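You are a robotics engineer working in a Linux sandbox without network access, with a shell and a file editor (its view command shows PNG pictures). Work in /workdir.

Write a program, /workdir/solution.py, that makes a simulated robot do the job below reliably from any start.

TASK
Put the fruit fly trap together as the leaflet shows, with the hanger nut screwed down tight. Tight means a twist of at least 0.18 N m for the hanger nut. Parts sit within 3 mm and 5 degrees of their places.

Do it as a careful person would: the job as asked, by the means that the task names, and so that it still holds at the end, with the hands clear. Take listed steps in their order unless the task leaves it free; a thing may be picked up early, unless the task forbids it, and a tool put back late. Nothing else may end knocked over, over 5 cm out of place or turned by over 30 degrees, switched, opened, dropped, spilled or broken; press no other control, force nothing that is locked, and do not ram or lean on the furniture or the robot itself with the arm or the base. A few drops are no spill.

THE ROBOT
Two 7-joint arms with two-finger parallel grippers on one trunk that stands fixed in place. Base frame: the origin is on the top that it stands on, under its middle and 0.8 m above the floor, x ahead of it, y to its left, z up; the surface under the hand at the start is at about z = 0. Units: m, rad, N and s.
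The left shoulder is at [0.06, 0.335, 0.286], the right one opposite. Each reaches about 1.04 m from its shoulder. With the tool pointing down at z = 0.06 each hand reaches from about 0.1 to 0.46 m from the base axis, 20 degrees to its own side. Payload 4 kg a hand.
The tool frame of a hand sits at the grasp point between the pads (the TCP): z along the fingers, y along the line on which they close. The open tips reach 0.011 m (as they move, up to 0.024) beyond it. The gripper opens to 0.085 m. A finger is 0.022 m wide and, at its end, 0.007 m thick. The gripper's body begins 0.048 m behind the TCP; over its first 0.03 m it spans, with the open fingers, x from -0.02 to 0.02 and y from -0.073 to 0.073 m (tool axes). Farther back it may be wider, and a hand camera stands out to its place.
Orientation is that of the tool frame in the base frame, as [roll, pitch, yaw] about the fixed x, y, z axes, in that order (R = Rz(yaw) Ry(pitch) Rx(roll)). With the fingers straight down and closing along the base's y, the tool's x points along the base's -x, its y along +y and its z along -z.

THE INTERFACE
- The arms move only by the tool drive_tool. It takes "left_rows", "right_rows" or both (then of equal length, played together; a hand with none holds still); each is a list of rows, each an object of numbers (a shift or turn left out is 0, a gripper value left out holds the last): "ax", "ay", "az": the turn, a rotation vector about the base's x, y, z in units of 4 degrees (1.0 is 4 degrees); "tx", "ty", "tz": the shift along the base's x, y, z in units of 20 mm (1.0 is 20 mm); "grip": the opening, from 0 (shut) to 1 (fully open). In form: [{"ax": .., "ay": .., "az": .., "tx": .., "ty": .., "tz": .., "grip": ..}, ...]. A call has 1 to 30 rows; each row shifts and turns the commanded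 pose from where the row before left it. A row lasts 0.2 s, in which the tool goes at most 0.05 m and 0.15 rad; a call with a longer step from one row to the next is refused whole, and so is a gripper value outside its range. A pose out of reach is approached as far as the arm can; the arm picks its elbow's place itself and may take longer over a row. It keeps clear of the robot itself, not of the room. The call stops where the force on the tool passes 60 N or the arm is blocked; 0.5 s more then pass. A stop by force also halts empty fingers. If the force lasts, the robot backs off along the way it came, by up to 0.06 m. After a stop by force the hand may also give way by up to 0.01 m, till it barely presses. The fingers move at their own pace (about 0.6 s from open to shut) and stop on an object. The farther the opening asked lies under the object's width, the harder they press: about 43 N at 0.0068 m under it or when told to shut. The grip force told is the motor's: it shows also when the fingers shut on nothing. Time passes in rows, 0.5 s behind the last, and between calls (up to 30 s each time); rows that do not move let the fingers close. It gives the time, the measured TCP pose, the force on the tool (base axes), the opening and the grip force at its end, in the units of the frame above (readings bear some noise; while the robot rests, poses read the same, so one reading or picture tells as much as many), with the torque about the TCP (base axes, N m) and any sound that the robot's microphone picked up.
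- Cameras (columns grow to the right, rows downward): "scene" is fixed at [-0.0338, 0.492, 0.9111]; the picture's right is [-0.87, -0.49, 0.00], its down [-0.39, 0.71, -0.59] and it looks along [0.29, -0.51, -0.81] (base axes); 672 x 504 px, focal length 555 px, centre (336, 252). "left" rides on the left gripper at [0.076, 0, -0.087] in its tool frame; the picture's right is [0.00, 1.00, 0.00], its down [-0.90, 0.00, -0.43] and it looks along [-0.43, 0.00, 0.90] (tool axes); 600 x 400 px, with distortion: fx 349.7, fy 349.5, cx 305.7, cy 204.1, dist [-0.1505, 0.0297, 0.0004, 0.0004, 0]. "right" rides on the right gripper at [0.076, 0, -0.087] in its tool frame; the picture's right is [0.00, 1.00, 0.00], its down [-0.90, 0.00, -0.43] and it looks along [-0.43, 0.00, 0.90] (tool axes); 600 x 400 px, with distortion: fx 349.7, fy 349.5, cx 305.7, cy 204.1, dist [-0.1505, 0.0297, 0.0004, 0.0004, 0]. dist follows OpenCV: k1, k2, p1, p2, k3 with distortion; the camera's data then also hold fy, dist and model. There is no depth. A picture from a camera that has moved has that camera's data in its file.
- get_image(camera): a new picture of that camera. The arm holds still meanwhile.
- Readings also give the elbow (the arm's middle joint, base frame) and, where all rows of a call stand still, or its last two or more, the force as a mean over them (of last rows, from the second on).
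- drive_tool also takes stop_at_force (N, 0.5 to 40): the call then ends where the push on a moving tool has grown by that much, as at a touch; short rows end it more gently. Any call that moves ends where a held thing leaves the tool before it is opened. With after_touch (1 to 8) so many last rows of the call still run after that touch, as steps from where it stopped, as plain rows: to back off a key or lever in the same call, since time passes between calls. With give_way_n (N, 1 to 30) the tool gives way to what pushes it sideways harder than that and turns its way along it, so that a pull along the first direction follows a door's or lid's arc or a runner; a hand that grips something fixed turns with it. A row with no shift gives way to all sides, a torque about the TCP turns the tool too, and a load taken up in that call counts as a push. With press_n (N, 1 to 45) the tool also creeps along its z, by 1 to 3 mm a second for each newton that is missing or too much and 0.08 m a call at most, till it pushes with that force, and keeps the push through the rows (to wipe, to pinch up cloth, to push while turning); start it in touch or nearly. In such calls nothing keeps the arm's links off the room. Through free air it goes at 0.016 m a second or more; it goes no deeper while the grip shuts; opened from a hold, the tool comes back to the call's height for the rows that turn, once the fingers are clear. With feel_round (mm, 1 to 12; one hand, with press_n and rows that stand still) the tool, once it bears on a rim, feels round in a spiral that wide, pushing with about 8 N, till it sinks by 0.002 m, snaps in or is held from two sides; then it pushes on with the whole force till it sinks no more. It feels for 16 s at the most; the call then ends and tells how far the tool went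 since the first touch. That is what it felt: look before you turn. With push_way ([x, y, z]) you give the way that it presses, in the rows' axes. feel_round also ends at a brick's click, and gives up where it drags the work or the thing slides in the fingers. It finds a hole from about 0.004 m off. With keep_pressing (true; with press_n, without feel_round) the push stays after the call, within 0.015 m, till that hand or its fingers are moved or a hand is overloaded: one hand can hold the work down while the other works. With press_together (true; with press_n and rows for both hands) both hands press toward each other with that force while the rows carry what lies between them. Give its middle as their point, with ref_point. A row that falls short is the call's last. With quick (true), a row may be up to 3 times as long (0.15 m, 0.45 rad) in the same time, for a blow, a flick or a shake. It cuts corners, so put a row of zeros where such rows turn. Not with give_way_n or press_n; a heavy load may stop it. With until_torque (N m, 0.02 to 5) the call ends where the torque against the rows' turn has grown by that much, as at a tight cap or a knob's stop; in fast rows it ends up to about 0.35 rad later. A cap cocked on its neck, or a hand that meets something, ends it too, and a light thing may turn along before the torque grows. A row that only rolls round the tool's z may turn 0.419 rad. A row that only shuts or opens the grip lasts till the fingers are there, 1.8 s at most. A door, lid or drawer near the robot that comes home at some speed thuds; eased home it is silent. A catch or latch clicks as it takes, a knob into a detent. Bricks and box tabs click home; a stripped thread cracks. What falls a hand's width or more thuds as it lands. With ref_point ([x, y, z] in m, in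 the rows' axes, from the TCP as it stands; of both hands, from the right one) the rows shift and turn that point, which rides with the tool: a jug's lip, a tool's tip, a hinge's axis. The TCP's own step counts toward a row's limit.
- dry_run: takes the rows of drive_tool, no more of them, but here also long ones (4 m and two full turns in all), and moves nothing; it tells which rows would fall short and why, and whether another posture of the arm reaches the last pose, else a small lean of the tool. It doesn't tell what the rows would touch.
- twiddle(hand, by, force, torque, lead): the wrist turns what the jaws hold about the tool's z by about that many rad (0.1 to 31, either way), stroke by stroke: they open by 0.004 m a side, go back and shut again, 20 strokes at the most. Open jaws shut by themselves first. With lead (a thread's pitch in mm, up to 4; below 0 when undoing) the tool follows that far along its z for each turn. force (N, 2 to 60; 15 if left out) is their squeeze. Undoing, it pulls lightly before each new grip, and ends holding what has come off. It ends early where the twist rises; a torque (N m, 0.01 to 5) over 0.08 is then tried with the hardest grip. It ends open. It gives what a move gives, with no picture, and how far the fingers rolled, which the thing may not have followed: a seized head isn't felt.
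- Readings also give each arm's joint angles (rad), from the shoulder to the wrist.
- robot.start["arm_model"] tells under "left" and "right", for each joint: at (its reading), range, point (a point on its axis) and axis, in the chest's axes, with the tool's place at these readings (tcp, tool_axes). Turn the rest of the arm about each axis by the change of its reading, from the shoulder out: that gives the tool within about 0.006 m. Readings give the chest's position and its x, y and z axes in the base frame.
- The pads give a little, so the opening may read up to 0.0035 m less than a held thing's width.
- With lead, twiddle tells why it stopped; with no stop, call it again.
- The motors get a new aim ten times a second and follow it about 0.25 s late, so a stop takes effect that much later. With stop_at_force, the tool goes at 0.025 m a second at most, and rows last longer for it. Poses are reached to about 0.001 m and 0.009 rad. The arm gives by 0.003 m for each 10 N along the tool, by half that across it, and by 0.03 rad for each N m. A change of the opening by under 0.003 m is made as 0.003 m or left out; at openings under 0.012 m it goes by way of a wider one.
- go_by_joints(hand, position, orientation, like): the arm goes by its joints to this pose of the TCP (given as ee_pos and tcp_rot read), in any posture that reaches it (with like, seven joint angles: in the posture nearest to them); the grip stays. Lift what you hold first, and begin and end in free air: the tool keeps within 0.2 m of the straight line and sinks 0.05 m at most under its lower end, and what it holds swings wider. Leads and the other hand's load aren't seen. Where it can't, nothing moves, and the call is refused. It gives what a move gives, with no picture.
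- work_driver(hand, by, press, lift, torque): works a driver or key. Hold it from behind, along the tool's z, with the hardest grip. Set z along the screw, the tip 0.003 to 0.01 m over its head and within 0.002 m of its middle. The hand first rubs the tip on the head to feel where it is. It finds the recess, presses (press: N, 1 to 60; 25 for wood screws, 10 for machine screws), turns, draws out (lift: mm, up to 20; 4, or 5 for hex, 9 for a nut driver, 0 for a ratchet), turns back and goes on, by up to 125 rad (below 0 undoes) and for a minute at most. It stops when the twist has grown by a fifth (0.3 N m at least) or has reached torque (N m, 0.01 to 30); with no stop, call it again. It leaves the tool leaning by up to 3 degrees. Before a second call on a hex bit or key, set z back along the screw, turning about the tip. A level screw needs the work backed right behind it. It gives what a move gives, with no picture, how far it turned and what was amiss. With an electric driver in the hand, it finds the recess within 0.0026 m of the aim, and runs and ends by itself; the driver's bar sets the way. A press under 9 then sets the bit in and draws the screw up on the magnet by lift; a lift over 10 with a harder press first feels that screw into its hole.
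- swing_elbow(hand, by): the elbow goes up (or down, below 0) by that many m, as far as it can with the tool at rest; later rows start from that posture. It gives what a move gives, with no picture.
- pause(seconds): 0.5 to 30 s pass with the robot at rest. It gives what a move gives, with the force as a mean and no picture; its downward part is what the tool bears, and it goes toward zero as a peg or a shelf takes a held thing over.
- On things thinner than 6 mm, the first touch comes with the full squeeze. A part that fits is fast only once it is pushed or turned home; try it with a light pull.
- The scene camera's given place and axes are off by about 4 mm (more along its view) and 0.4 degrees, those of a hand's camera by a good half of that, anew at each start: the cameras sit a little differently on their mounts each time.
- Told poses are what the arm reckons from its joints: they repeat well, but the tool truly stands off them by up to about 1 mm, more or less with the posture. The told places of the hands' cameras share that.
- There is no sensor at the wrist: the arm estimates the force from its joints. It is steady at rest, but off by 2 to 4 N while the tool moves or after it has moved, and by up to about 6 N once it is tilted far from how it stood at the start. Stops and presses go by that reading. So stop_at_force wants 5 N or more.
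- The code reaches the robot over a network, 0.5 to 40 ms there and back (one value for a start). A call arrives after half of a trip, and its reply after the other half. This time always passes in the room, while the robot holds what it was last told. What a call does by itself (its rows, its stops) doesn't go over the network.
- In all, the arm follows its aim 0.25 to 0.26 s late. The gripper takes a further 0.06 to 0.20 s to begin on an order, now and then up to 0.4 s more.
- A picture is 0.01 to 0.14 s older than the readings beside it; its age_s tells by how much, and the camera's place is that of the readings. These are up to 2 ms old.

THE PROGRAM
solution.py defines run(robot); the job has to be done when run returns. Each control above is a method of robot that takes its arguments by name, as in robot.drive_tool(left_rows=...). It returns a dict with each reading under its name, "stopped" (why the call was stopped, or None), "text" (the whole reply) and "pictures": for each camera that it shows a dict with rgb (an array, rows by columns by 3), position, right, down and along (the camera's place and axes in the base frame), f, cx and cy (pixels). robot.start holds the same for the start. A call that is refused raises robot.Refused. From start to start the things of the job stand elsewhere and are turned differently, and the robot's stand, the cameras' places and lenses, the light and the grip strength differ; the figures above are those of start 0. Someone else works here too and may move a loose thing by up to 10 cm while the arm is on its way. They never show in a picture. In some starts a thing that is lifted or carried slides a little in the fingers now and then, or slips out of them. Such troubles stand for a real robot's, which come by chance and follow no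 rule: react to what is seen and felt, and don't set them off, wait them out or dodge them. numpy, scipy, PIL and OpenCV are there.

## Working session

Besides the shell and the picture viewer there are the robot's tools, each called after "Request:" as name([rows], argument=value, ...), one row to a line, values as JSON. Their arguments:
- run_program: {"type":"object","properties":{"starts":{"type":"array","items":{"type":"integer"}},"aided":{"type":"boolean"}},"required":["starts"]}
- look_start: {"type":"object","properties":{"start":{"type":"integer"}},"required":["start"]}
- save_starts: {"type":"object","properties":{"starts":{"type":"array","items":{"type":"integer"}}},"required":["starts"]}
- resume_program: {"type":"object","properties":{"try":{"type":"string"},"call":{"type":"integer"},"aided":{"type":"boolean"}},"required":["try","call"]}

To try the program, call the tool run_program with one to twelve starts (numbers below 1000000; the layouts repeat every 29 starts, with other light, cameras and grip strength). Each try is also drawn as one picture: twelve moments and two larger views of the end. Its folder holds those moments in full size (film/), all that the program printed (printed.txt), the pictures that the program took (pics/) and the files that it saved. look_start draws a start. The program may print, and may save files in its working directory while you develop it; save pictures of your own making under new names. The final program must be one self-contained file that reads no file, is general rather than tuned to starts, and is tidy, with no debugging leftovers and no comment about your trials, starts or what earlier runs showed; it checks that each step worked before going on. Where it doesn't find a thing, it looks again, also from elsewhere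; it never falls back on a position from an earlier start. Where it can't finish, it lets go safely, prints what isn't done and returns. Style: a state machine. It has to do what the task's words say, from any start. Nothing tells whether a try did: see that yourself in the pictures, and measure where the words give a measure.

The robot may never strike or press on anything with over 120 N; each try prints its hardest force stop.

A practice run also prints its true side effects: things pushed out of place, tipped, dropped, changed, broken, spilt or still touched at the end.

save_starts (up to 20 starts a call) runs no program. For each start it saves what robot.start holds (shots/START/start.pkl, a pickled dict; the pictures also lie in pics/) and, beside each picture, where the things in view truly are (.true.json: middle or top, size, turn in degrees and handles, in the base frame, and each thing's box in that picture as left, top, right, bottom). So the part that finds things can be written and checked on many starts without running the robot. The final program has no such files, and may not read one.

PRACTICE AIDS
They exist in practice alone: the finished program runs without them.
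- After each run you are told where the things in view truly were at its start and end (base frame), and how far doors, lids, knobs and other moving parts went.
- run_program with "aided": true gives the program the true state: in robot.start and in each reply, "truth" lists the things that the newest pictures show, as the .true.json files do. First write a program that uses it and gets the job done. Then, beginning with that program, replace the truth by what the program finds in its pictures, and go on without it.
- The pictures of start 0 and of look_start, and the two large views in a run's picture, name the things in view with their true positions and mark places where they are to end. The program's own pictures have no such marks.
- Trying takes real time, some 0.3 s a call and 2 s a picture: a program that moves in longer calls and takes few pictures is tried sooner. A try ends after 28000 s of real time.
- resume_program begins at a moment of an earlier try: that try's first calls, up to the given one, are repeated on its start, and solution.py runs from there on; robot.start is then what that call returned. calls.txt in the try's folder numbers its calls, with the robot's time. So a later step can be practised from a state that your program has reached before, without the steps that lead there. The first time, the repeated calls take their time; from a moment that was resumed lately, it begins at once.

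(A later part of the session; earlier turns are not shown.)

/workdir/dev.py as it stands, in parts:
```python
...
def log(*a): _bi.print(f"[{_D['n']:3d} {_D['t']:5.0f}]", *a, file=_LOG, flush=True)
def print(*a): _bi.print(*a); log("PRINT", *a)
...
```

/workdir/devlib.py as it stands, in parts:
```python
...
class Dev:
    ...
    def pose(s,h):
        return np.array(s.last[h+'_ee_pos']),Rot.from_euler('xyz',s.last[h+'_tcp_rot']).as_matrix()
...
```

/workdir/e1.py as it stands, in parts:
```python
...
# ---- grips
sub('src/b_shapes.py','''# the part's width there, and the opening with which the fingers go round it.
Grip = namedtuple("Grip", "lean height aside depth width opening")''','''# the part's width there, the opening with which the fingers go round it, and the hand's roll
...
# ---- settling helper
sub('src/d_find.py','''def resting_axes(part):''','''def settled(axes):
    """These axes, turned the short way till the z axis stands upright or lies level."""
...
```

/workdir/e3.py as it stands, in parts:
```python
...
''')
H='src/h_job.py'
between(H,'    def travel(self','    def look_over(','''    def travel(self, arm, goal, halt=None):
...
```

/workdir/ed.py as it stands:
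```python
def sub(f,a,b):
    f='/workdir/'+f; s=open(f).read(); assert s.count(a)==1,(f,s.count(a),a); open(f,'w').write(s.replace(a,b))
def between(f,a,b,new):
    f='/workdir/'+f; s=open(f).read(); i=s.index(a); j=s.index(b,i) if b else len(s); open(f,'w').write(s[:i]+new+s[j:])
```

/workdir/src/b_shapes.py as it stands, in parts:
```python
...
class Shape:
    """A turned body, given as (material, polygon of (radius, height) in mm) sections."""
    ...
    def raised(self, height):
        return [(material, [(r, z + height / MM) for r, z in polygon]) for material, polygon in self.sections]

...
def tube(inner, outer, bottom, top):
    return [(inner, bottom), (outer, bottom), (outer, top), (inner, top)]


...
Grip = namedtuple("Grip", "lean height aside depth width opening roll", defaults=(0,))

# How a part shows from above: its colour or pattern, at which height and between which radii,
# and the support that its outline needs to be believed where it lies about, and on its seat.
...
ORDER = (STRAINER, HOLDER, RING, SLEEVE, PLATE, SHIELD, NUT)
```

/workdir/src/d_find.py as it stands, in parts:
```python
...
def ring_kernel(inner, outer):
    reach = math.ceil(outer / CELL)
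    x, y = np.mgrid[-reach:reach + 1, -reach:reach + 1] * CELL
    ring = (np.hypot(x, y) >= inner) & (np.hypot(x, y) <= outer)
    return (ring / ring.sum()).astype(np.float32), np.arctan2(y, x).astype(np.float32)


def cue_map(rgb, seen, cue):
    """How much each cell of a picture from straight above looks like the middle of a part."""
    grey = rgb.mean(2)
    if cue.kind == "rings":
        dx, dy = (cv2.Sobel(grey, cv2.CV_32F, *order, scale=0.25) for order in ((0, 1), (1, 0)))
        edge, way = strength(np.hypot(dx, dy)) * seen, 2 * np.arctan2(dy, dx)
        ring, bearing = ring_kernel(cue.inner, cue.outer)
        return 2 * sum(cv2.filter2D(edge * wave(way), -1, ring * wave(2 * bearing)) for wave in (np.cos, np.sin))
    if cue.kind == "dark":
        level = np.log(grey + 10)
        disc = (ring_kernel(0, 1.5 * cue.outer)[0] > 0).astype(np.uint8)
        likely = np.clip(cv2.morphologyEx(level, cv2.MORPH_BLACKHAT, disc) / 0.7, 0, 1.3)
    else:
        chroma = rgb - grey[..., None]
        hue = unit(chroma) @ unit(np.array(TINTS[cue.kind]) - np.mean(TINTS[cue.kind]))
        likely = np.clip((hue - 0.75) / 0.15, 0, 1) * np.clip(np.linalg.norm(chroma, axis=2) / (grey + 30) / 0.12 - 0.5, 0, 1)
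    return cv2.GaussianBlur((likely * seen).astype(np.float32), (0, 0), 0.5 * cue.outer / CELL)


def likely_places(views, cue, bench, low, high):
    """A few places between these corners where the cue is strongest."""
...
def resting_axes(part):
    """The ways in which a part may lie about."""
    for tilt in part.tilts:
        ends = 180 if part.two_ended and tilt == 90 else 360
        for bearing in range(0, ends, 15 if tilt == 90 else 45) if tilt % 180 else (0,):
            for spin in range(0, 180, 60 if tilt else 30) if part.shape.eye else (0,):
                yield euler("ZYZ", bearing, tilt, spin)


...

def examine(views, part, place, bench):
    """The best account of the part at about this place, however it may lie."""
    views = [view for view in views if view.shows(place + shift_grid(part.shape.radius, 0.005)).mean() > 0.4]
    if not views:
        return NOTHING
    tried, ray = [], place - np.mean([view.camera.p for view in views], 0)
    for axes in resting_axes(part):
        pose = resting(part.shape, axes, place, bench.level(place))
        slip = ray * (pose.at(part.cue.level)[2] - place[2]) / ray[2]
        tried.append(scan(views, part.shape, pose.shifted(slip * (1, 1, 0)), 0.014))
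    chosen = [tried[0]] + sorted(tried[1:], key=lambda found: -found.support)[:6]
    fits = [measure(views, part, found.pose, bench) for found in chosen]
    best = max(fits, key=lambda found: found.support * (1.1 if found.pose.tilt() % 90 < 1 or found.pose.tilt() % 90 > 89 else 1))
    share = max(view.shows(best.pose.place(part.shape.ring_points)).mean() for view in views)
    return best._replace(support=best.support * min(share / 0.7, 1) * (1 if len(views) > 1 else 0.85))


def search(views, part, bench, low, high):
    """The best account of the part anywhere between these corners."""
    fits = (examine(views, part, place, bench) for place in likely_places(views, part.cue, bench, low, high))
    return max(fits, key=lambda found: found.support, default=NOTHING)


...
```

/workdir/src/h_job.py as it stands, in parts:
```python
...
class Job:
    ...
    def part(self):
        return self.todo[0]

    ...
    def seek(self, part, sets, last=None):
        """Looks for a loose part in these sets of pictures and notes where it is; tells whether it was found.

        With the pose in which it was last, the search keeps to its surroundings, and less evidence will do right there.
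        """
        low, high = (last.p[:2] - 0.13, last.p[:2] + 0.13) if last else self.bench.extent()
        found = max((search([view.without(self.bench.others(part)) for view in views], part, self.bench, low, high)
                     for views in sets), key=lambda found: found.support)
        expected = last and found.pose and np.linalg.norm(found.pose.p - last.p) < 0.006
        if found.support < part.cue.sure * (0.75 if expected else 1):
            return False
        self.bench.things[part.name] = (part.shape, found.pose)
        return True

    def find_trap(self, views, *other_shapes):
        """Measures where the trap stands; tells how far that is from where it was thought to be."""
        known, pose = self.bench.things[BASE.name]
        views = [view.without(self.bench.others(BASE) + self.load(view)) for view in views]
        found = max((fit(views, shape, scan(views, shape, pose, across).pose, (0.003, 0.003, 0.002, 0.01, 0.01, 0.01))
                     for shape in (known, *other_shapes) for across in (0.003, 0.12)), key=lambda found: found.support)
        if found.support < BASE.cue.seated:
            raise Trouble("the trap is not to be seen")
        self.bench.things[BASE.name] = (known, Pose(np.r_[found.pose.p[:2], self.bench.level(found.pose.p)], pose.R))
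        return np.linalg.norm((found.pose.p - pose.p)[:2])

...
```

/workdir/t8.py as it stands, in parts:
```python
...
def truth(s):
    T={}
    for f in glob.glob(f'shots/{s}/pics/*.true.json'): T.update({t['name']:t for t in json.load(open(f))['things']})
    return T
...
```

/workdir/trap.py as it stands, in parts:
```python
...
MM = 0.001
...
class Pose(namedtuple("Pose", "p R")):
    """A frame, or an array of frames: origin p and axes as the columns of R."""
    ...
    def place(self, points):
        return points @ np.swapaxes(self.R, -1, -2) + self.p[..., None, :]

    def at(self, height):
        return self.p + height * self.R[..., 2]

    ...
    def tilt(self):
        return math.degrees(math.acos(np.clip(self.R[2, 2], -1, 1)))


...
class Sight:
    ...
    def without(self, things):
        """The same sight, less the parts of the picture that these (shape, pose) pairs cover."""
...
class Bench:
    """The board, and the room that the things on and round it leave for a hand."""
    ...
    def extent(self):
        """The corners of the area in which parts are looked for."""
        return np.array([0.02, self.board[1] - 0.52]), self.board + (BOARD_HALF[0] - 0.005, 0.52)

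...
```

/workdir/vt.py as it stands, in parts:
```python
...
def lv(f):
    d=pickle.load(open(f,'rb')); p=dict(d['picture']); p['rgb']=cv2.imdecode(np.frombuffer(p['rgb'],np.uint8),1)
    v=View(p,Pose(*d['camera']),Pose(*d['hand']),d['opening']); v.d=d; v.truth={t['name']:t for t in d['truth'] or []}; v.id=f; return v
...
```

View /workdir/v/a.png

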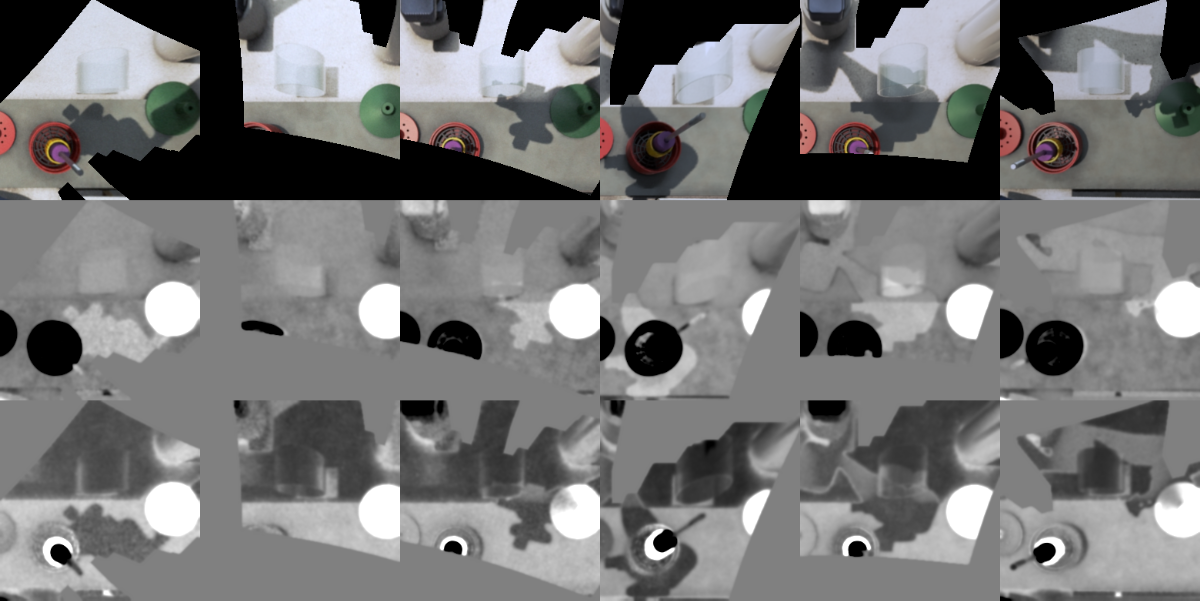

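```bash
cd /workdir && cat > e4.py <<'EOF'
from ed import *
between('src/b_shapes.py','# How a part shows from above','ORDER = ','''# How a part shows from above: its colour or pattern, at which height and between which radii.
Cue = namedtuple("Cue", "kind level inner outer")

# seat: the height of its foot above the base's when it is in place.  short: how far above its seat
# the hand stops lowering it.  tilts: how it may come to rest.  sure, seated: the support that its
# outline needs to be believed where it lies about, and on its seat.  grips: those with which it
# can go onto the rod.  handling: those with which it can only be moved or stood up.
Part = namedtuple("Part", "name shape seat short tilts cues sure seated grips handling two_ended", defaults=((), (), False))


def grips(leans, *millimetres):
    return tuple(Grip(lean, *np.array(millimetres) * MM) for lean in leans)


def endwise(length, depth=4):
    """The grips on both ends of a part that lies on its flank."""
    return tuple(Grip(90, *np.array([length / 2, 0, depth, length, length + 15]) * MM, roll) for roll in (90, -90))


BASE = Part(
    "base", Shape(("red", [(0, 0), (48.9, 0), (48.9, 35.5), (46.3, 35.5), (46.3, 29.5), (42.3, 29.5), (41, 3), (9, 3),
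                           (9, 16), (0, 16)]), ("steel", tube(0, 3.7, 16, 157))),
    seat=0.0, short=0.0, tilts=(0,), cues=[Cue("red", 0.025, 0, 0.049)], sure=0.45, seated=0.27)
STRAINER = Part(
    "strainer disc", Shape(("grid", tube(4.3, 10.3, 0, 24)),
                           *(("grid", tube(r - 1.3, r + 1.3, 0, 2.6)) for r in (16.2, 23.6, 31.1, 38.7))),
    seat=0.016, short=0.004, tilts=(0, 14, 144, 180), cues=[Cue("rings", 0.002, 0.013, 0.041)], sure=0.3, seated=0.33,
    grips=grips((37, 46), 21, 0, 10, 20.5, 40),
    handling=grips((18, 0, -18), 18, 0, 8, 20.5, 40) + grips((-90, -80), 19, 0, 3, 20.5, 36))
HOLDER = Part(
    "lure holder", Shape(("yellow", [(4.4, 0), (20.7, 0), (20.7, 20), (17.8, 20), (17.8, 2.8), (4.4, 2.8)])),
    seat=0.04, short=0.0, tilts=(0, 35, 90, 145, 180), cues=[Cue("yellow", 0.012, 0, 0.021)], sure=0.45, seated=0.35,
    grips=grips((37, 46, 55), 16, 0, 9, 42, 60),
    handling=grips((18, 0, -18, -35, 70, 90, 110), 14, 0, 7, 42, 60) + grips((128, 145, 180, 215), 6, 0, 7, 42, 60) + endwise(20))
RING = Part(
    "lure ring", Shape(("purple", [(4.3, 0), (14.2, 0), (15, 0.8), (15, 31.2), (14.2, 32), (4.3, 32)])),
    seat=0.043, short=0.007, tilts=(0, 45, 90), cues=[Cue("purple", 0.018, 0, 0.017)], sure=0.36, seated=0.38,
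    grips=grips((37, 46, 55), 27, 0, 8, 29.5, 48),
    handling=grips((18, 0, -18, -35, 68, 90, -60, -75), 22, 0, 6, 29.5, 46) + endwise(32), two_ended=True)
SLEEVE = Part(
    "sleeve", Shape(("clear", tube(41.8, 44.4, 0, 68))),
    seat=0.03, short=0.0, tilts=(0, 10, 90), cues=[Cue("rings", 0.068, 0.04, 0.046), Cue("haze", 0.04, 0.035, 0.07)],
    sure=0.28, seated=0.53, grips=grips((22,), 58, 43.6, 9, 4.5, 22) + grips((22,), 58, -43.6, 9, 4.5, 22),
    handling=grips((0, 34), 58, 43.6, 9, 4.5, 22) + grips((0, 34), 58, -43.6, 9, 4.5, 22) + endwise(68, -30), two_ended=True)
PLATE = Part(
    "entry plate", Shape(("red", [(4.3, 0), (41, 0), (41, 7.5), (48, 7.5), (48, 9), (12.6, 9), (12.6, 32), (4.3, 32)])),
    seat=0.092, short=0.0, tilts=(0, 12, 147, 180), cues=[Cue("red", 0.01, 0, 0.048)], sure=0.5, seated=0.45,
    grips=grips((37, 46), 28, 0, 10, 25, 44),
    handling=grips((18, 0, -18), 25, 0, 8, 25, 44) + grips((-90, -80), 25, 0, 3, 25, 40))
SHIELD = Part(
    "rain shield", Shape(("green", [(4.3, 14), (55, 0), (57.8, 0), (57.8, 2.2), (11.6, 16.2), (11.6, 36), (4.3, 36)])),
    seat=0.11, short=0.0, tilts=(0, 10, 144, 180), cues=[Cue("green", 0.008, 0, 0.058)], sure=0.35, seated=0.35,
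    grips=grips((37, 46), 33, 0, 10, 24.5, 44),
    handling=grips((18, 0, -18), 31, 0, 8, 24.5, 44) + grips((-90, -80), 30, 0, 3, 24.5, 40))
NUT = Part(
    "hanger nut", Shape(("black", [(4, 0), (13.9, 0), (13.9, 16), (12, 17.8), (0, 17.8), (0, 12), (4, 12)]), eye=(26, 8.5, 2.3)),
    seat=0.146, short=0.007, tilts=(0, 90, 118), cues=[Cue("dark", 0.014, 0, 0.016)], sure=0.52, seated=0.4,
    grips=grips((0,), 27, 0, 8, 4.8, 38),
    handling=(grips((55, 64, -26, -35), 14.5, 0, 6, 27.4, 43)
              + grips((77, 90, 105, 120, 133, 145, -60, -75, -90, -108, -125), 9, 0, 5, 27.4, 41) + endwise(36.8)))
''')
D='src/d_find.py'
sub(D,'''    if cue.kind == "dark":''','''    if cue.kind == "haze":
        green = np.log((rgb[..., 1] + 10) / (rgb[..., 0] + 10))
        green = np.clip((green - np.median(green[seen > 0.5]) if (seen > 0.5).any() else 0 * green) / 0.04, -0.5, 1) * seen
        inside, round_it = (cv2.filter2D(green, -1, ring_kernel(*radii)[0]) for radii in ((0, cue.inner), (0.8 * cue.outer, cue.outer)))
        return inside - round_it
    if cue.kind == "dark":''')
sub(D,'''        for bearing in range(0, ends, 15 if tilt == 90 else 45) if tilt % 180 else (0,):
            for spin in range(0, 180, 60 if tilt else 30) if part.shape.eye else (0,):''','''        for bearing in range(0, ends, 15 if tilt == 90 else 30 if tilt > 90 else 45) if tilt % 180 else (0,):
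            for spin in range(30, 181, 60 if tilt else 30) if part.shape.eye else (0,):''')
sub(D,'def examine(views, part, place, bench):','def examine(views, part, cue, place, bench):')
sub(D,'pose.at(part.cue.level)[2]','pose.at(min(cue.level, part.shape.height))[2]')
sub(D,'''examine(views, part, place, bench) for place in likely_places(views, part.cue, bench, low, high))''','''examine(views, part, cue, place, bench) for cue in part.cues for place in likely_places(views, cue, bench, low, high))''')
import re
s=open('src/h_job.py').read(); s=s.replace('.cue.sure','.sure').replace('.cue.seated','.seated'); open('src/h_job.py','w').write(s)
EOF
python e4.py; sh build.sh; cat > t31.py <<'EOF'
"""search for a part in saved views: run part ids(a,b)..."""
from vt import *
import time,sys
BY={p.name:p for p in (BASE,)+ORDER}; b=Bench(); TN={'sleeve':'trap sleeve'}; run,part=sys.argv[1],BY[sys.argv[2]]
for ids in sys.argv[3:]:
    V=[lv(f'runs/{run}/v{int(i):03d}.pkl') for i in ids.split(',')]; d=V[-1].d; b.board=d['board']; t0=time.process_time()
    t=[v.truth[TN.get(part.name,part.name)] for v in V if TN.get(part.name,part.name) in v.truth]; c=np.array(t[0]['centre']) if t else np.zeros(3)
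    known=Shape(*BASE.shape.sections,*[x for n in d['done'] for x in BY[n].shape.raised(BY[n].seat)])
    W=[v.without([(known if k=='base' else BY[k].shape,Pose(*q)) for k,q in d['things'].items() if k!=part.name]) for v in V]; o=''
    for cue in part.cues:
        o+=' '+cue.kind
        for p in likely_places(W,cue,b,*b.extent()):
            f=examine(W,part,cue,p,b)
            if f.pose is not None: o+=' (%.0f: %.2f t%.0f e%.0f)'%(np.linalg.norm((p-c)[:2])*1e3,f.support,f.pose.tilt(),np.linalg.norm(f.pose.at(part.shape.height/2)-c)*1e3)
    print(ids,o,'%.0fs'%(time.process_time()-t0),flush=True)
EOF
export OMP_NUM_THREADS=1; (python t31.py 030_start17 sleeve 42 42,43 44,45 45,46 47,48 49,50 53 > a.txt & python t31.py 030_start17 sleeve 56,57 61,62 64,65 67,68 72,73 79,80 83,84 > b.txt; wait); cat a.txt b.txt;  python t31.py 030_start13 "hanger nut" 80 85,86 87,88 93,94 95,96 97,98
```

```text
42  rings (22: 0.39 t94 e17) (180: 0.15 t11 e190) haze (111: 0.18 t87 e127) (132: 0.13 t90 e151) (3: 0.20 t90 e4) (211: 0.18 t90 e228) 2s
42,43  rings (142: 0.05 t13 e162) (291: 0.27 t90 e352) (121: 0.17 t90 e139) haze (252: 0.31 t90 e281) (2: 0.35 t87 e12) (114: 0.17 t90 e109) (140: 0.10 t90 e148) 4s
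44,45  rings (260: 0.28 t90 e278) (27: 0.30 t90 e1) (60: 0.13 t90 e94) (111: 0.28 t90 e175) haze (279: 0.28 t90 e278) (291: 0.21 t90 e278) (6: 0.29 t90 e1) (120: 0.16 t90 e116) 4s
45,46  rings (277: 0.22 t90 e315) (333: 0.17 t90 e360) (258: 0.13 t90 e277) haze (258: 0.35 t90 e279) (294: 0.19 t90 e280) (11: 0.33 t90 e2) (119: 0.17 t90 e105) 4s
47,48  rings (330: 0.31 t90 e315) (292: 0.12 t90 e271) (95: 0.15 t90 e169) (288: 0.13 t90 e283) haze (390: 0.23 t90 e399) (239: 0.34 t90 e232) (352: 0.38 t90 e350) (158: 0.20 t90 e181) 4s
49,50  rings (513: 0.23 t0 e536) (105: 0.15 t0 e112) (440: 0.22 t90 e473) (20: 0.35 t90 e2) haze (98: 0.13 t90 e82) (374: 0.20 t90 e396) (214: 0.13 t90 e226) (18: 0.35 t90 e2) 4s
53  rings (5: 0.30 t90 e2) (20: 0.30 t90 e2) (308: 0.25 t90 e360) haze (276: 0.42 t90 e304) (6: 0.25 t90 e12) (110: 0.17 t90 e121) 2s
56,57  rings (559: 0.19 t90 e577) (513: 0.29 t90 e546) (101: 0.20 t90 e103) (18: 0.28 t90 e2) haze (4: 0.28 t90 e2) (106: 0.41 t86 e113) (348: 0.14 t90 e348) (350: 0.11 t90 e366) 4s
61,62  rings (227: 0.14 t90 e234) (300: 0.19 t90 e355) haze (272: 0.28 t90 e292) (251: 0.22 t90 e263) (5: 0.31 t88 e13) (178: 0.15 t90 e183) 3s
64,65  rings (271: 0.25 t90 e320) (129: 0.21 t86 e145) (69: 0.16 t90 e100) haze (11: 0.36 t90 e1) 2s
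67,68  rings (255: 0.25 t90 e310) (313: 0.25 t90 e366) (123: 0.29 t90 e174) haze (256: 0.32 t90 e278) (4: 0.33 t90 e2) (118: 0.17 t90 e110) 3s
72,73  rings (100: 0.14 t90 e171) (273: 0.13 t90 e333) (349: 0.17 t90 e362) haze (4: 0.33 t90 e16) (303: 0.31 t90 e287) (242: 0.11 t90 e249) (375: 0.17 t90 e362) 4s
79,80  rings (377: 0.28 t90 e450) (145: 0.13 t0 e164) (286: 0.37 t90 e291) (172: 0.11 t0 e162) haze (260: 0.21 t0 e284) (9: 0.38 t90 e1) (290: 0.20 t90 e279) 3s
83,84  rings (271: 0.23 t90 e316) haze (128: 0.20 t90 e122) (254: 0.47 t90 e274) (5: 0.32 t90 e1) (225: 0.36 t90 e240) 2s
80  dark (13: 0.65 t117 e4) (218: 0.35 t90 e230) (231: 0.42 t115 e253) 1s
85,86  dark (13: 0.68 t117 e2) 1s
87,88  dark (12: 0.64 t117 e1) (241: 0.36 t90 e243) 2s
93,94  dark (11: 0.75 t117 e2) 1s
95,96  dark (13: 0.51 t120 e3) 2s
97,98  dark (12: 0.72 t118 e1) (239: 0.48 t87 e249) 2s
```

```bash
cd /workdir && ls && wc -l src/*.py && cat build.sh && cat src/a_geometry.py src/b_shapes.py
```

```text
__pycache__
a.txt
b.txt
bc.py
bi.py
bm.py
bounds.pkl
bs.py
bs2.py
bs3.py
bt.py
build.sh
bundle.pkl
bv.py
cf.pkl
cn.pkl
co.pkl
dev.py
devlib.py
e1.py
e2.py
e3.py
e4.py
ed.py
held_cases.pkl
held_res0.pkl
held_res1.pkl
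insp0.pkl
insp1.pkl
kin.py
mem.txt
mk
mk18.txt
mk2.txt
mock.py
mont.py
nutposes.pkl
o1.txt
o2.txt
ov.py
pics
pk.py
pose_027_start14.pkl
pose_027_start18.pkl
pose_027_start2.pkl
pose_030_start18.pkl
pose_030_start5.pkl
runs
shots
solution.py
src
src_027
start0
t1.py
t10.py
t11.py
t12.py
t13.py
t14.py
t15.py
t16.py
t17.py
t18.py
t19.py
t2.py
t20.py
t21.py
t22.py
t23.py
t24.py
t25.py
t26.py
t27.py
t28.py
t29.py
t3.py
t30.py
t31.py
t4.py
t5.py
t6.py
t7.py
t8.py
t9.py
tab.py
tab2.py
trap.py
v
vt.py
x_dry.py
   90 src/a_geometry.py
  175 src/b_shapes.py
  158 src/c_vision.py
  160 src/d_find.py
  190 src/e_arm.py
  107 src/f_bench.py
  151 src/g_plan.py
  420 src/h_job.py
 1451 total
cat src/*.py > trap.py
cat trap.py dev.py $1 > solution.py
"""Assembles the fruit fly trap: threads its parts onto the base's rod and screws the nut tight.

The parts are turned bodies, so each is found and measured by fitting the outline of its profile
to the edges in the hand cameras' pictures. Grips and arm postures are chosen by reach and
clearance. A state machine takes one part after the other and checks every step.
"""
import copy
import math
from collections import namedtuple
from enum import Enum

import cv2
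import numpy as np
from scipy.spatial.transform import Rotation

MM = 0.001
OPEN = 0.085
UP = np.array([0.0, 0.0, 1.0])


# ---------------------------------------------------------------- geometry

class Pose(namedtuple("Pose", "p R")):
    """A frame, or an array of frames: origin p and axes as the columns of R."""

    def __matmul__(self, other):
        return Pose(self.p + (self.R @ other.p[..., None])[..., 0], self.R @ other.R)

    def inverse(self):
        back = np.swapaxes(self.R, -1, -2)
        return Pose(-(back @ self.p[..., None])[..., 0], back)

    def place(self, points):
        return points @ np.swapaxes(self.R, -1, -2) + self.p[..., None, :]

    def at(self, height):
        return self.p + height * self.R[..., 2]

    def shifted(self, by):
        return Pose(self.p + by, self.R)

    def pick(self, index):
        return Pose(self.p[index], self.R[index])

    def near(self, other, distance, angle):
        return ((np.linalg.norm(self.p - other.p, axis=-1) < distance)
                & (np.linalg.norm(turn_between(self.R, other.R), axis=-1) < angle))

    def tilt(self):
        return math.degrees(math.acos(np.clip(self.R[2, 2], -1, 1)))


def stacked(poses):
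    return Pose(np.array([pose.p for pose in poses]), np.array([pose.R for pose in poses]))


def unit(v):
    return v / np.maximum(np.linalg.norm(v, axis=-1, keepdims=True), 1e-12)


def turn(vector):
    return Rotation.from_rotvec(vector).as_matrix()


def turn_between(start, end):
    return Rotation.from_matrix(end @ np.swapaxes(start, -1, -2)).as_rotvec()


def euler(axes, *degrees):
    return Rotation.from_euler(axes, degrees, degrees=True).as_matrix().reshape(3, 3)


def hand_axes(heading, lean):
    """Tool axes with the fingers down, leaning by `lean` degrees toward the camera's side."""
    return euler("ZYX", heading, -lean, 180)


def heading_of(axes):
    return math.degrees(math.atan2(axes[0, 1], -axes[1, 1]))


def wrapped(degrees):
    return (degrees + 180) % 360 - 180


def fingertip(opening):
    """How far the fingertips reach beyond the TCP at this opening."""
    return math.sqrt(0.0572 ** 2 - (0.0371 - (OPEN - max(opening, 0.011)) / 2) ** 2) - 0.0326


# ---------------------------------------------------------------- the parts

# How each material differs from the grey surroundings in RGB: not at all where that depends on the light.
TINTS = {
    "ground": (0, 0, 0), "red": (1, -0.5, -0.5), "green": (-0.2, 0.4, -0.2), "yellow": (0.5, 0.5, -1),
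    "purple": (0.15, -0.35, 0.2), "black": (-0.3, -0.3, -0.3), "steel": (0, 0, 0), "grid": (0, 0, 0), "clear": (0, 0, 0),
}
MATERIALS = list(TINTS)
TINT_TABLE = np.array(list(TINTS.values()))

Outline = namedtuple("Outline", "points tangents tints")


class Shape:
    """A turned body, given as (material, polygon of (radius, height) in mm) sections."""

    def __init__(self, *sections, eye=None):
        self.sections, self.eye = sections, eye
        sides = [(*a, *b, MATERIALS.index(material), section) for section, (material, polygon) in enumerate(sections)
                 for a, b in zip(polygon, polygon[1:] + polygon[:1]) if a[0] or b[0]]
        table = np.array(sides, float)
        self.r0, self.z0, self.r1, self.z1 = table[:, :4].T * MM
        self.material = table[:, 4].astype(int)
        self.material[(self.material == MATERIALS.index("grid")) & (self.r0 == self.r1)] = MATERIALS.index("black")
        self.solid = self.material != MATERIALS.index("clear")
        self.slope = np.arctan2(self.z1 - self.z0, self.r1 - self.r0)
        self.radius = self.r0.max()
        self.height = (eye[0] + eye[1] + eye[2]) * MM if eye else self.z0.max()
        rings = [(r, z, m, s, a) for r, z, m, s in zip(self.r0, self.z0, self.material, table[:, 5]) if r > 0
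                 for a in np.linspace(0, 2 * np.pi, int(np.clip(1500 * r, 14, 56)), endpoint=False)]
        r, z, self.ring_material, self.ring_section, angle = np.array(rings).T
        self.ring_points = np.column_stack([r * np.cos(angle), r * np.sin(angle), z])
        self.ring_tangents = np.column_stack([-np.sin(angle), np.cos(angle), 0 * z])

    def raised(self, height):
        return [(material, [(r, z + height / MM) for r, z in polygon]) for material, polygon in self.sections]

    def _hits(self, eye, rays, piercing=False):
        """For each ray, the distance to the first side and that side's index (-1: none); piercing rays pass clear sides."""
        rise = self.z1 - self.z0
        flat = np.abs(rise) < 1e-9
        k = (self.r1 - self.r0) / np.where(flat, 1, rise)
        dx, dy, dz = rays.T[:, :, None]
        r_eye = self.r0 + k * (eye[2] - self.z0)
        a = dx * dx + dy * dy - (k * dz) ** 2
        b = eye[0] * dx + eye[1] * dy - r_eye * k * dz
        c = eye[0] ** 2 + eye[1] ** 2 - r_eye ** 2
        with np.errstate(invalid="ignore", divide="ignore"):
            root = np.sqrt(b * b - a * c)
            t = np.where(flat, (self.z0 - eye[2]) / dz, [(-b - root) / a, (-b + root) / a])
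            share = np.where(flat, (np.hypot(eye[0] + t * dx, eye[1] + t * dy) - self.r0) / (self.r1 - self.r0),
                             (eye[2] + t * dz - self.z0) / rise)
            t = np.where((t > 0) & (share >= 0) & (share <= 1) & (self.solid | ~np.c_[piercing]), t, np.inf).min(0)
        distance = t.min(1)
        return distance, np.where(np.isfinite(distance), t.argmin(1), -1)

    def _flanks(self, eye):
        """Points on the lines along which the cylinders and cones turn away from the eye."""
        found = [np.empty((0, 7))]
        for r0, z0, r1, z1, material in zip(self.r0, self.z0, self.r1, self.z1, self.material):
            if abs(z1 - z0) < 6 * MM:
                continue
            cosine = (r0 + (r1 - r0) * (eye[2] - z0) / (z1 - z0)) / max(math.hypot(*eye[:2]), 1e-9)
            if abs(cosine) < 0.97:
                count = int(min(abs(z1 - z0) / (3 * MM), 16) * math.hypot(*unit(eye)[:2])) + 2
                share = (np.arange(count)[:, None] + 0.5) / count
                for angle in math.atan2(eye[1], eye[0]) + np.array([-1, 1]) * math.acos(cosine):
                    a, b = (np.array([r * math.cos(angle), r * math.sin(angle), z]) for r, z in ((r0, z0), (r1, z1)))
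                    found.append(np.c_[a + share * (b - a), np.tile([*unit(b - a), material], (count, 1))])
        return np.vstack(found)

    def _eye_outline(self, eye):
        """Both edges of the ring that stands on the nut in its x-z plane."""
        height, radius, wire = np.array(self.eye) * MM
        angle = np.radians(np.arange(-30, 211, 12))
        middle = np.column_stack([radius * np.cos(angle), 0 * angle, height + radius * np.sin(angle)])
        along = np.column_stack([-np.sin(angle), 0 * angle, np.cos(angle)])
        side = unit(np.cross(middle - eye, along))
        points, along = np.vstack([middle - wire * side, middle + wire * side]), np.vstack([along, -along])
        distance, behind = self._hits(eye, unit(points - eye))
        gaps = np.linalg.norm(np.cross(middle[None] - eye, unit(points - eye)[:, None]), axis=2).min(1)
        seen = (distance > np.linalg.norm(points - eye, axis=1)) & (gaps > 0.8 * wire)
        tints = np.where(behind[:, None] < 0, TINTS["black"], 0.0)
        return points[seen], along[seen], tints[seen]

    def outline(self, eye):
        """The edges seen from the eye (in the body's frame), with the change of tint across each."""
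        flanks = self._flanks(eye)
        points, tangents = np.vstack([self.ring_points, flanks[:, :3]]), np.vstack([self.ring_tangents, flanks[:, 3:6]])
        clear = np.r_[self.ring_material, flanks[:, 6]] == MATERIALS.index("clear")
        side = 0.2 * MM * unit(np.cross(points - eye, tangents))
        (far_a, a), (far_b, b) = (self._hits(eye, unit(points + s * side - eye), clear) for s in (-1, 1))
        seen = np.maximum(far_a, far_b) > np.linalg.norm(points - eye, axis=1) - MM
        material_a, material_b = (np.where(i < 0, 0, self.material[i]) for i in (a, b))
        alike = (material_a == material_b) & ((a < 0) | (np.abs(np.sin(self.slope[a] - self.slope[b])) < 0.2))
        tints = np.where(clear[:, None], 0.0, TINT_TABLE[material_b] - TINT_TABLE[material_a])
        keep = seen & (clear | ~alike)
        parts = [(points[keep], tangents[keep], tints[keep])] + ([self._eye_outline(eye)] if self.eye else [])
        points, tangents, tints = (np.vstack(column) for column in zip(*parts))
        return Outline(points, tangents, unit(tints))


def tube(inner, outer, bottom, top):
    return [(inner, bottom), (outer, bottom), (outer, top), (inner, top)]


# A way to hold a part: the hand's lean from the part's axis (degrees), the height on the part and
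# the distance from its axis of the point held, how far behind the fingertips that point lies,
# the part's width there, the opening with which the fingers go round it, and the hand's roll
# (degrees) away from closing across the axis.
Grip = namedtuple("Grip", "lean height aside depth width opening roll", defaults=(0,))

# How a part shows from above: its colour or pattern, at which height and between which radii.
Cue = namedtuple("Cue", "kind level inner outer")

# seat: the height of its foot above the base's when it is in place.  short: how far above its seat
# the hand stops lowering it.  tilts: how it may come to rest.  sure, seated: the support that its
# outline needs to be believed where it lies about, and on its seat.  grips: those with which it
# can go onto the rod.  handling: those with which it can only be moved or stood up.
Part = namedtuple("Part", "name shape seat short tilts cues sure seated grips handling two_ended", defaults=((), (), False))


def grips(leans, *millimetres):
    return tuple(Grip(lean, *np.array(millimetres) * MM) for lean in leans)


def endwise(length, depth=4):
    """The grips on both ends of a part that lies on its flank."""
    return tuple(Grip(90, *np.array([length / 2, 0, depth, length, length + 15]) * MM, roll) for roll in (90, -90))


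BASE = Part(
    "base", Shape(("red", [(0, 0), (48.9, 0), (48.9, 35.5), (46.3, 35.5), (46.3, 29.5), (42.3, 29.5), (41, 3), (9, 3),
                           (9, 16), (0, 16)]), ("steel", tube(0, 3.7, 16, 157))),
    seat=0.0, short=0.0, tilts=(0,), cues=[Cue("red", 0.025, 0, 0.049)], sure=0.45, seated=0.27)
STRAINER = Part(
    "strainer disc", Shape(("grid", tube(4.3, 10.3, 0, 24)),
                           *(("grid", tube(r - 1.3, r + 1.3, 0, 2.6)) for r in (16.2, 23.6, 31.1, 38.7))),
    seat=0.016, short=0.004, tilts=(0, 14, 144, 180), cues=[Cue("rings", 0.002, 0.013, 0.041)], sure=0.3, seated=0.33,
    grips=grips((37, 46), 21, 0, 10, 20.5, 40),
    handling=grips((18, 0, -18), 18, 0, 8, 20.5, 40) + grips((-90, -80), 19, 0, 3, 20.5, 36))
HOLDER = Part(
    "lure holder", Shape(("yellow", [(4.4, 0), (20.7, 0), (20.7, 20), (17.8, 20), (17.8, 2.8), (4.4, 2.8)])),
    seat=0.04, short=0.0, tilts=(0, 35, 90, 145, 180), cues=[Cue("yellow", 0.012, 0, 0.021)], sure=0.45, seated=0.35,
    grips=grips((37, 46, 55), 16, 0, 9, 42, 60),
    handling=grips((18, 0, -18, -35, 70, 90, 110), 14, 0, 7, 42, 60) + grips((128, 145, 180, 215), 6, 0, 7, 42, 60) + endwise(20))
RING = Part(
    "lure ring", Shape(("purple", [(4.3, 0), (14.2, 0), (15, 0.8), (15, 31.2), (14.2, 32), (4.3, 32)])),
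    seat=0.043, short=0.007, tilts=(0, 45, 90), cues=[Cue("purple", 0.018, 0, 0.017)], sure=0.36, seated=0.38,
    grips=grips((37, 46, 55), 27, 0, 8, 29.5, 48),
    handling=grips((18, 0, -18, -35, 68, 90, -60, -75), 22, 0, 6, 29.5, 46) + endwise(32), two_ended=True)
SLEEVE = Part(
    "sleeve", Shape(("clear", tube(41.8, 44.4, 0, 68))),
    seat=0.03, short=0.0, tilts=(0, 10, 90), cues=[Cue("rings", 0.068, 0.04, 0.046), Cue("haze", 0.04, 0.035, 0.07)],
    sure=0.28, seated=0.53, grips=grips((22,), 58, 43.6, 9, 4.5, 22) + grips((22,), 58, -43.6, 9, 4.5, 22),
    handling=grips((0, 34), 58, 43.6, 9, 4.5, 22) + grips((0, 34), 58, -43.6, 9, 4.5, 22) + endwise(68, -30), two_ended=True)
PLATE = Part(
    "entry plate", Shape(("red", [(4.3, 0), (41, 0), (41, 7.5), (48, 7.5), (48, 9), (12.6, 9), (12.6, 32), (4.3, 32)])),
    seat=0.092, short=0.0, tilts=(0, 12, 147, 180), cues=[Cue("red", 0.01, 0, 0.048)], sure=0.5, seated=0.45,
    grips=grips((37, 46), 28, 0, 10, 25, 44),
    handling=grips((18, 0, -18), 25, 0, 8, 25, 44) + grips((-90, -80), 25, 0, 3, 25, 40))
SHIELD = Part(
    "rain shield", Shape(("green", [(4.3, 14), (55, 0), (57.8, 0), (57.8, 2.2), (11.6, 16.2), (11.6, 36), (4.3, 36)])),
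    seat=0.11, short=0.0, tilts=(0, 10, 144, 180), cues=[Cue("green", 0.008, 0, 0.058)], sure=0.35, seated=0.35,
    grips=grips((37, 46), 33, 0, 10, 24.5, 44),
    handling=grips((18, 0, -18), 31, 0, 8, 24.5, 44) + grips((-90, -80), 30, 0, 3, 24.5, 40))
NUT = Part(
    "hanger nut", Shape(("black", [(4, 0), (13.9, 0), (13.9, 16), (12, 17.8), (0, 17.8), (0, 12), (4, 12)]), eye=(26, 8.5, 2.3)),
    seat=0.146, short=0.007, tilts=(0, 90, 118), cues=[Cue("dark", 0.014, 0, 0.016)], sure=0.52, seated=0.4,
    grips=grips((0,), 27, 0, 8, 4.8, 38),
    handling=(grips((55, 64, -26, -35), 14.5, 0, 6, 27.4, 43)
              + grips((77, 90, 105, 120, 133, 145, -60, -75, -90, -108, -125), 9, 0, 5, 27.4, 41) + endwise(36.8)))
ORDER = (STRAINER, HOLDER, RING, SLEEVE, PLATE, SHIELD, NUT)
```

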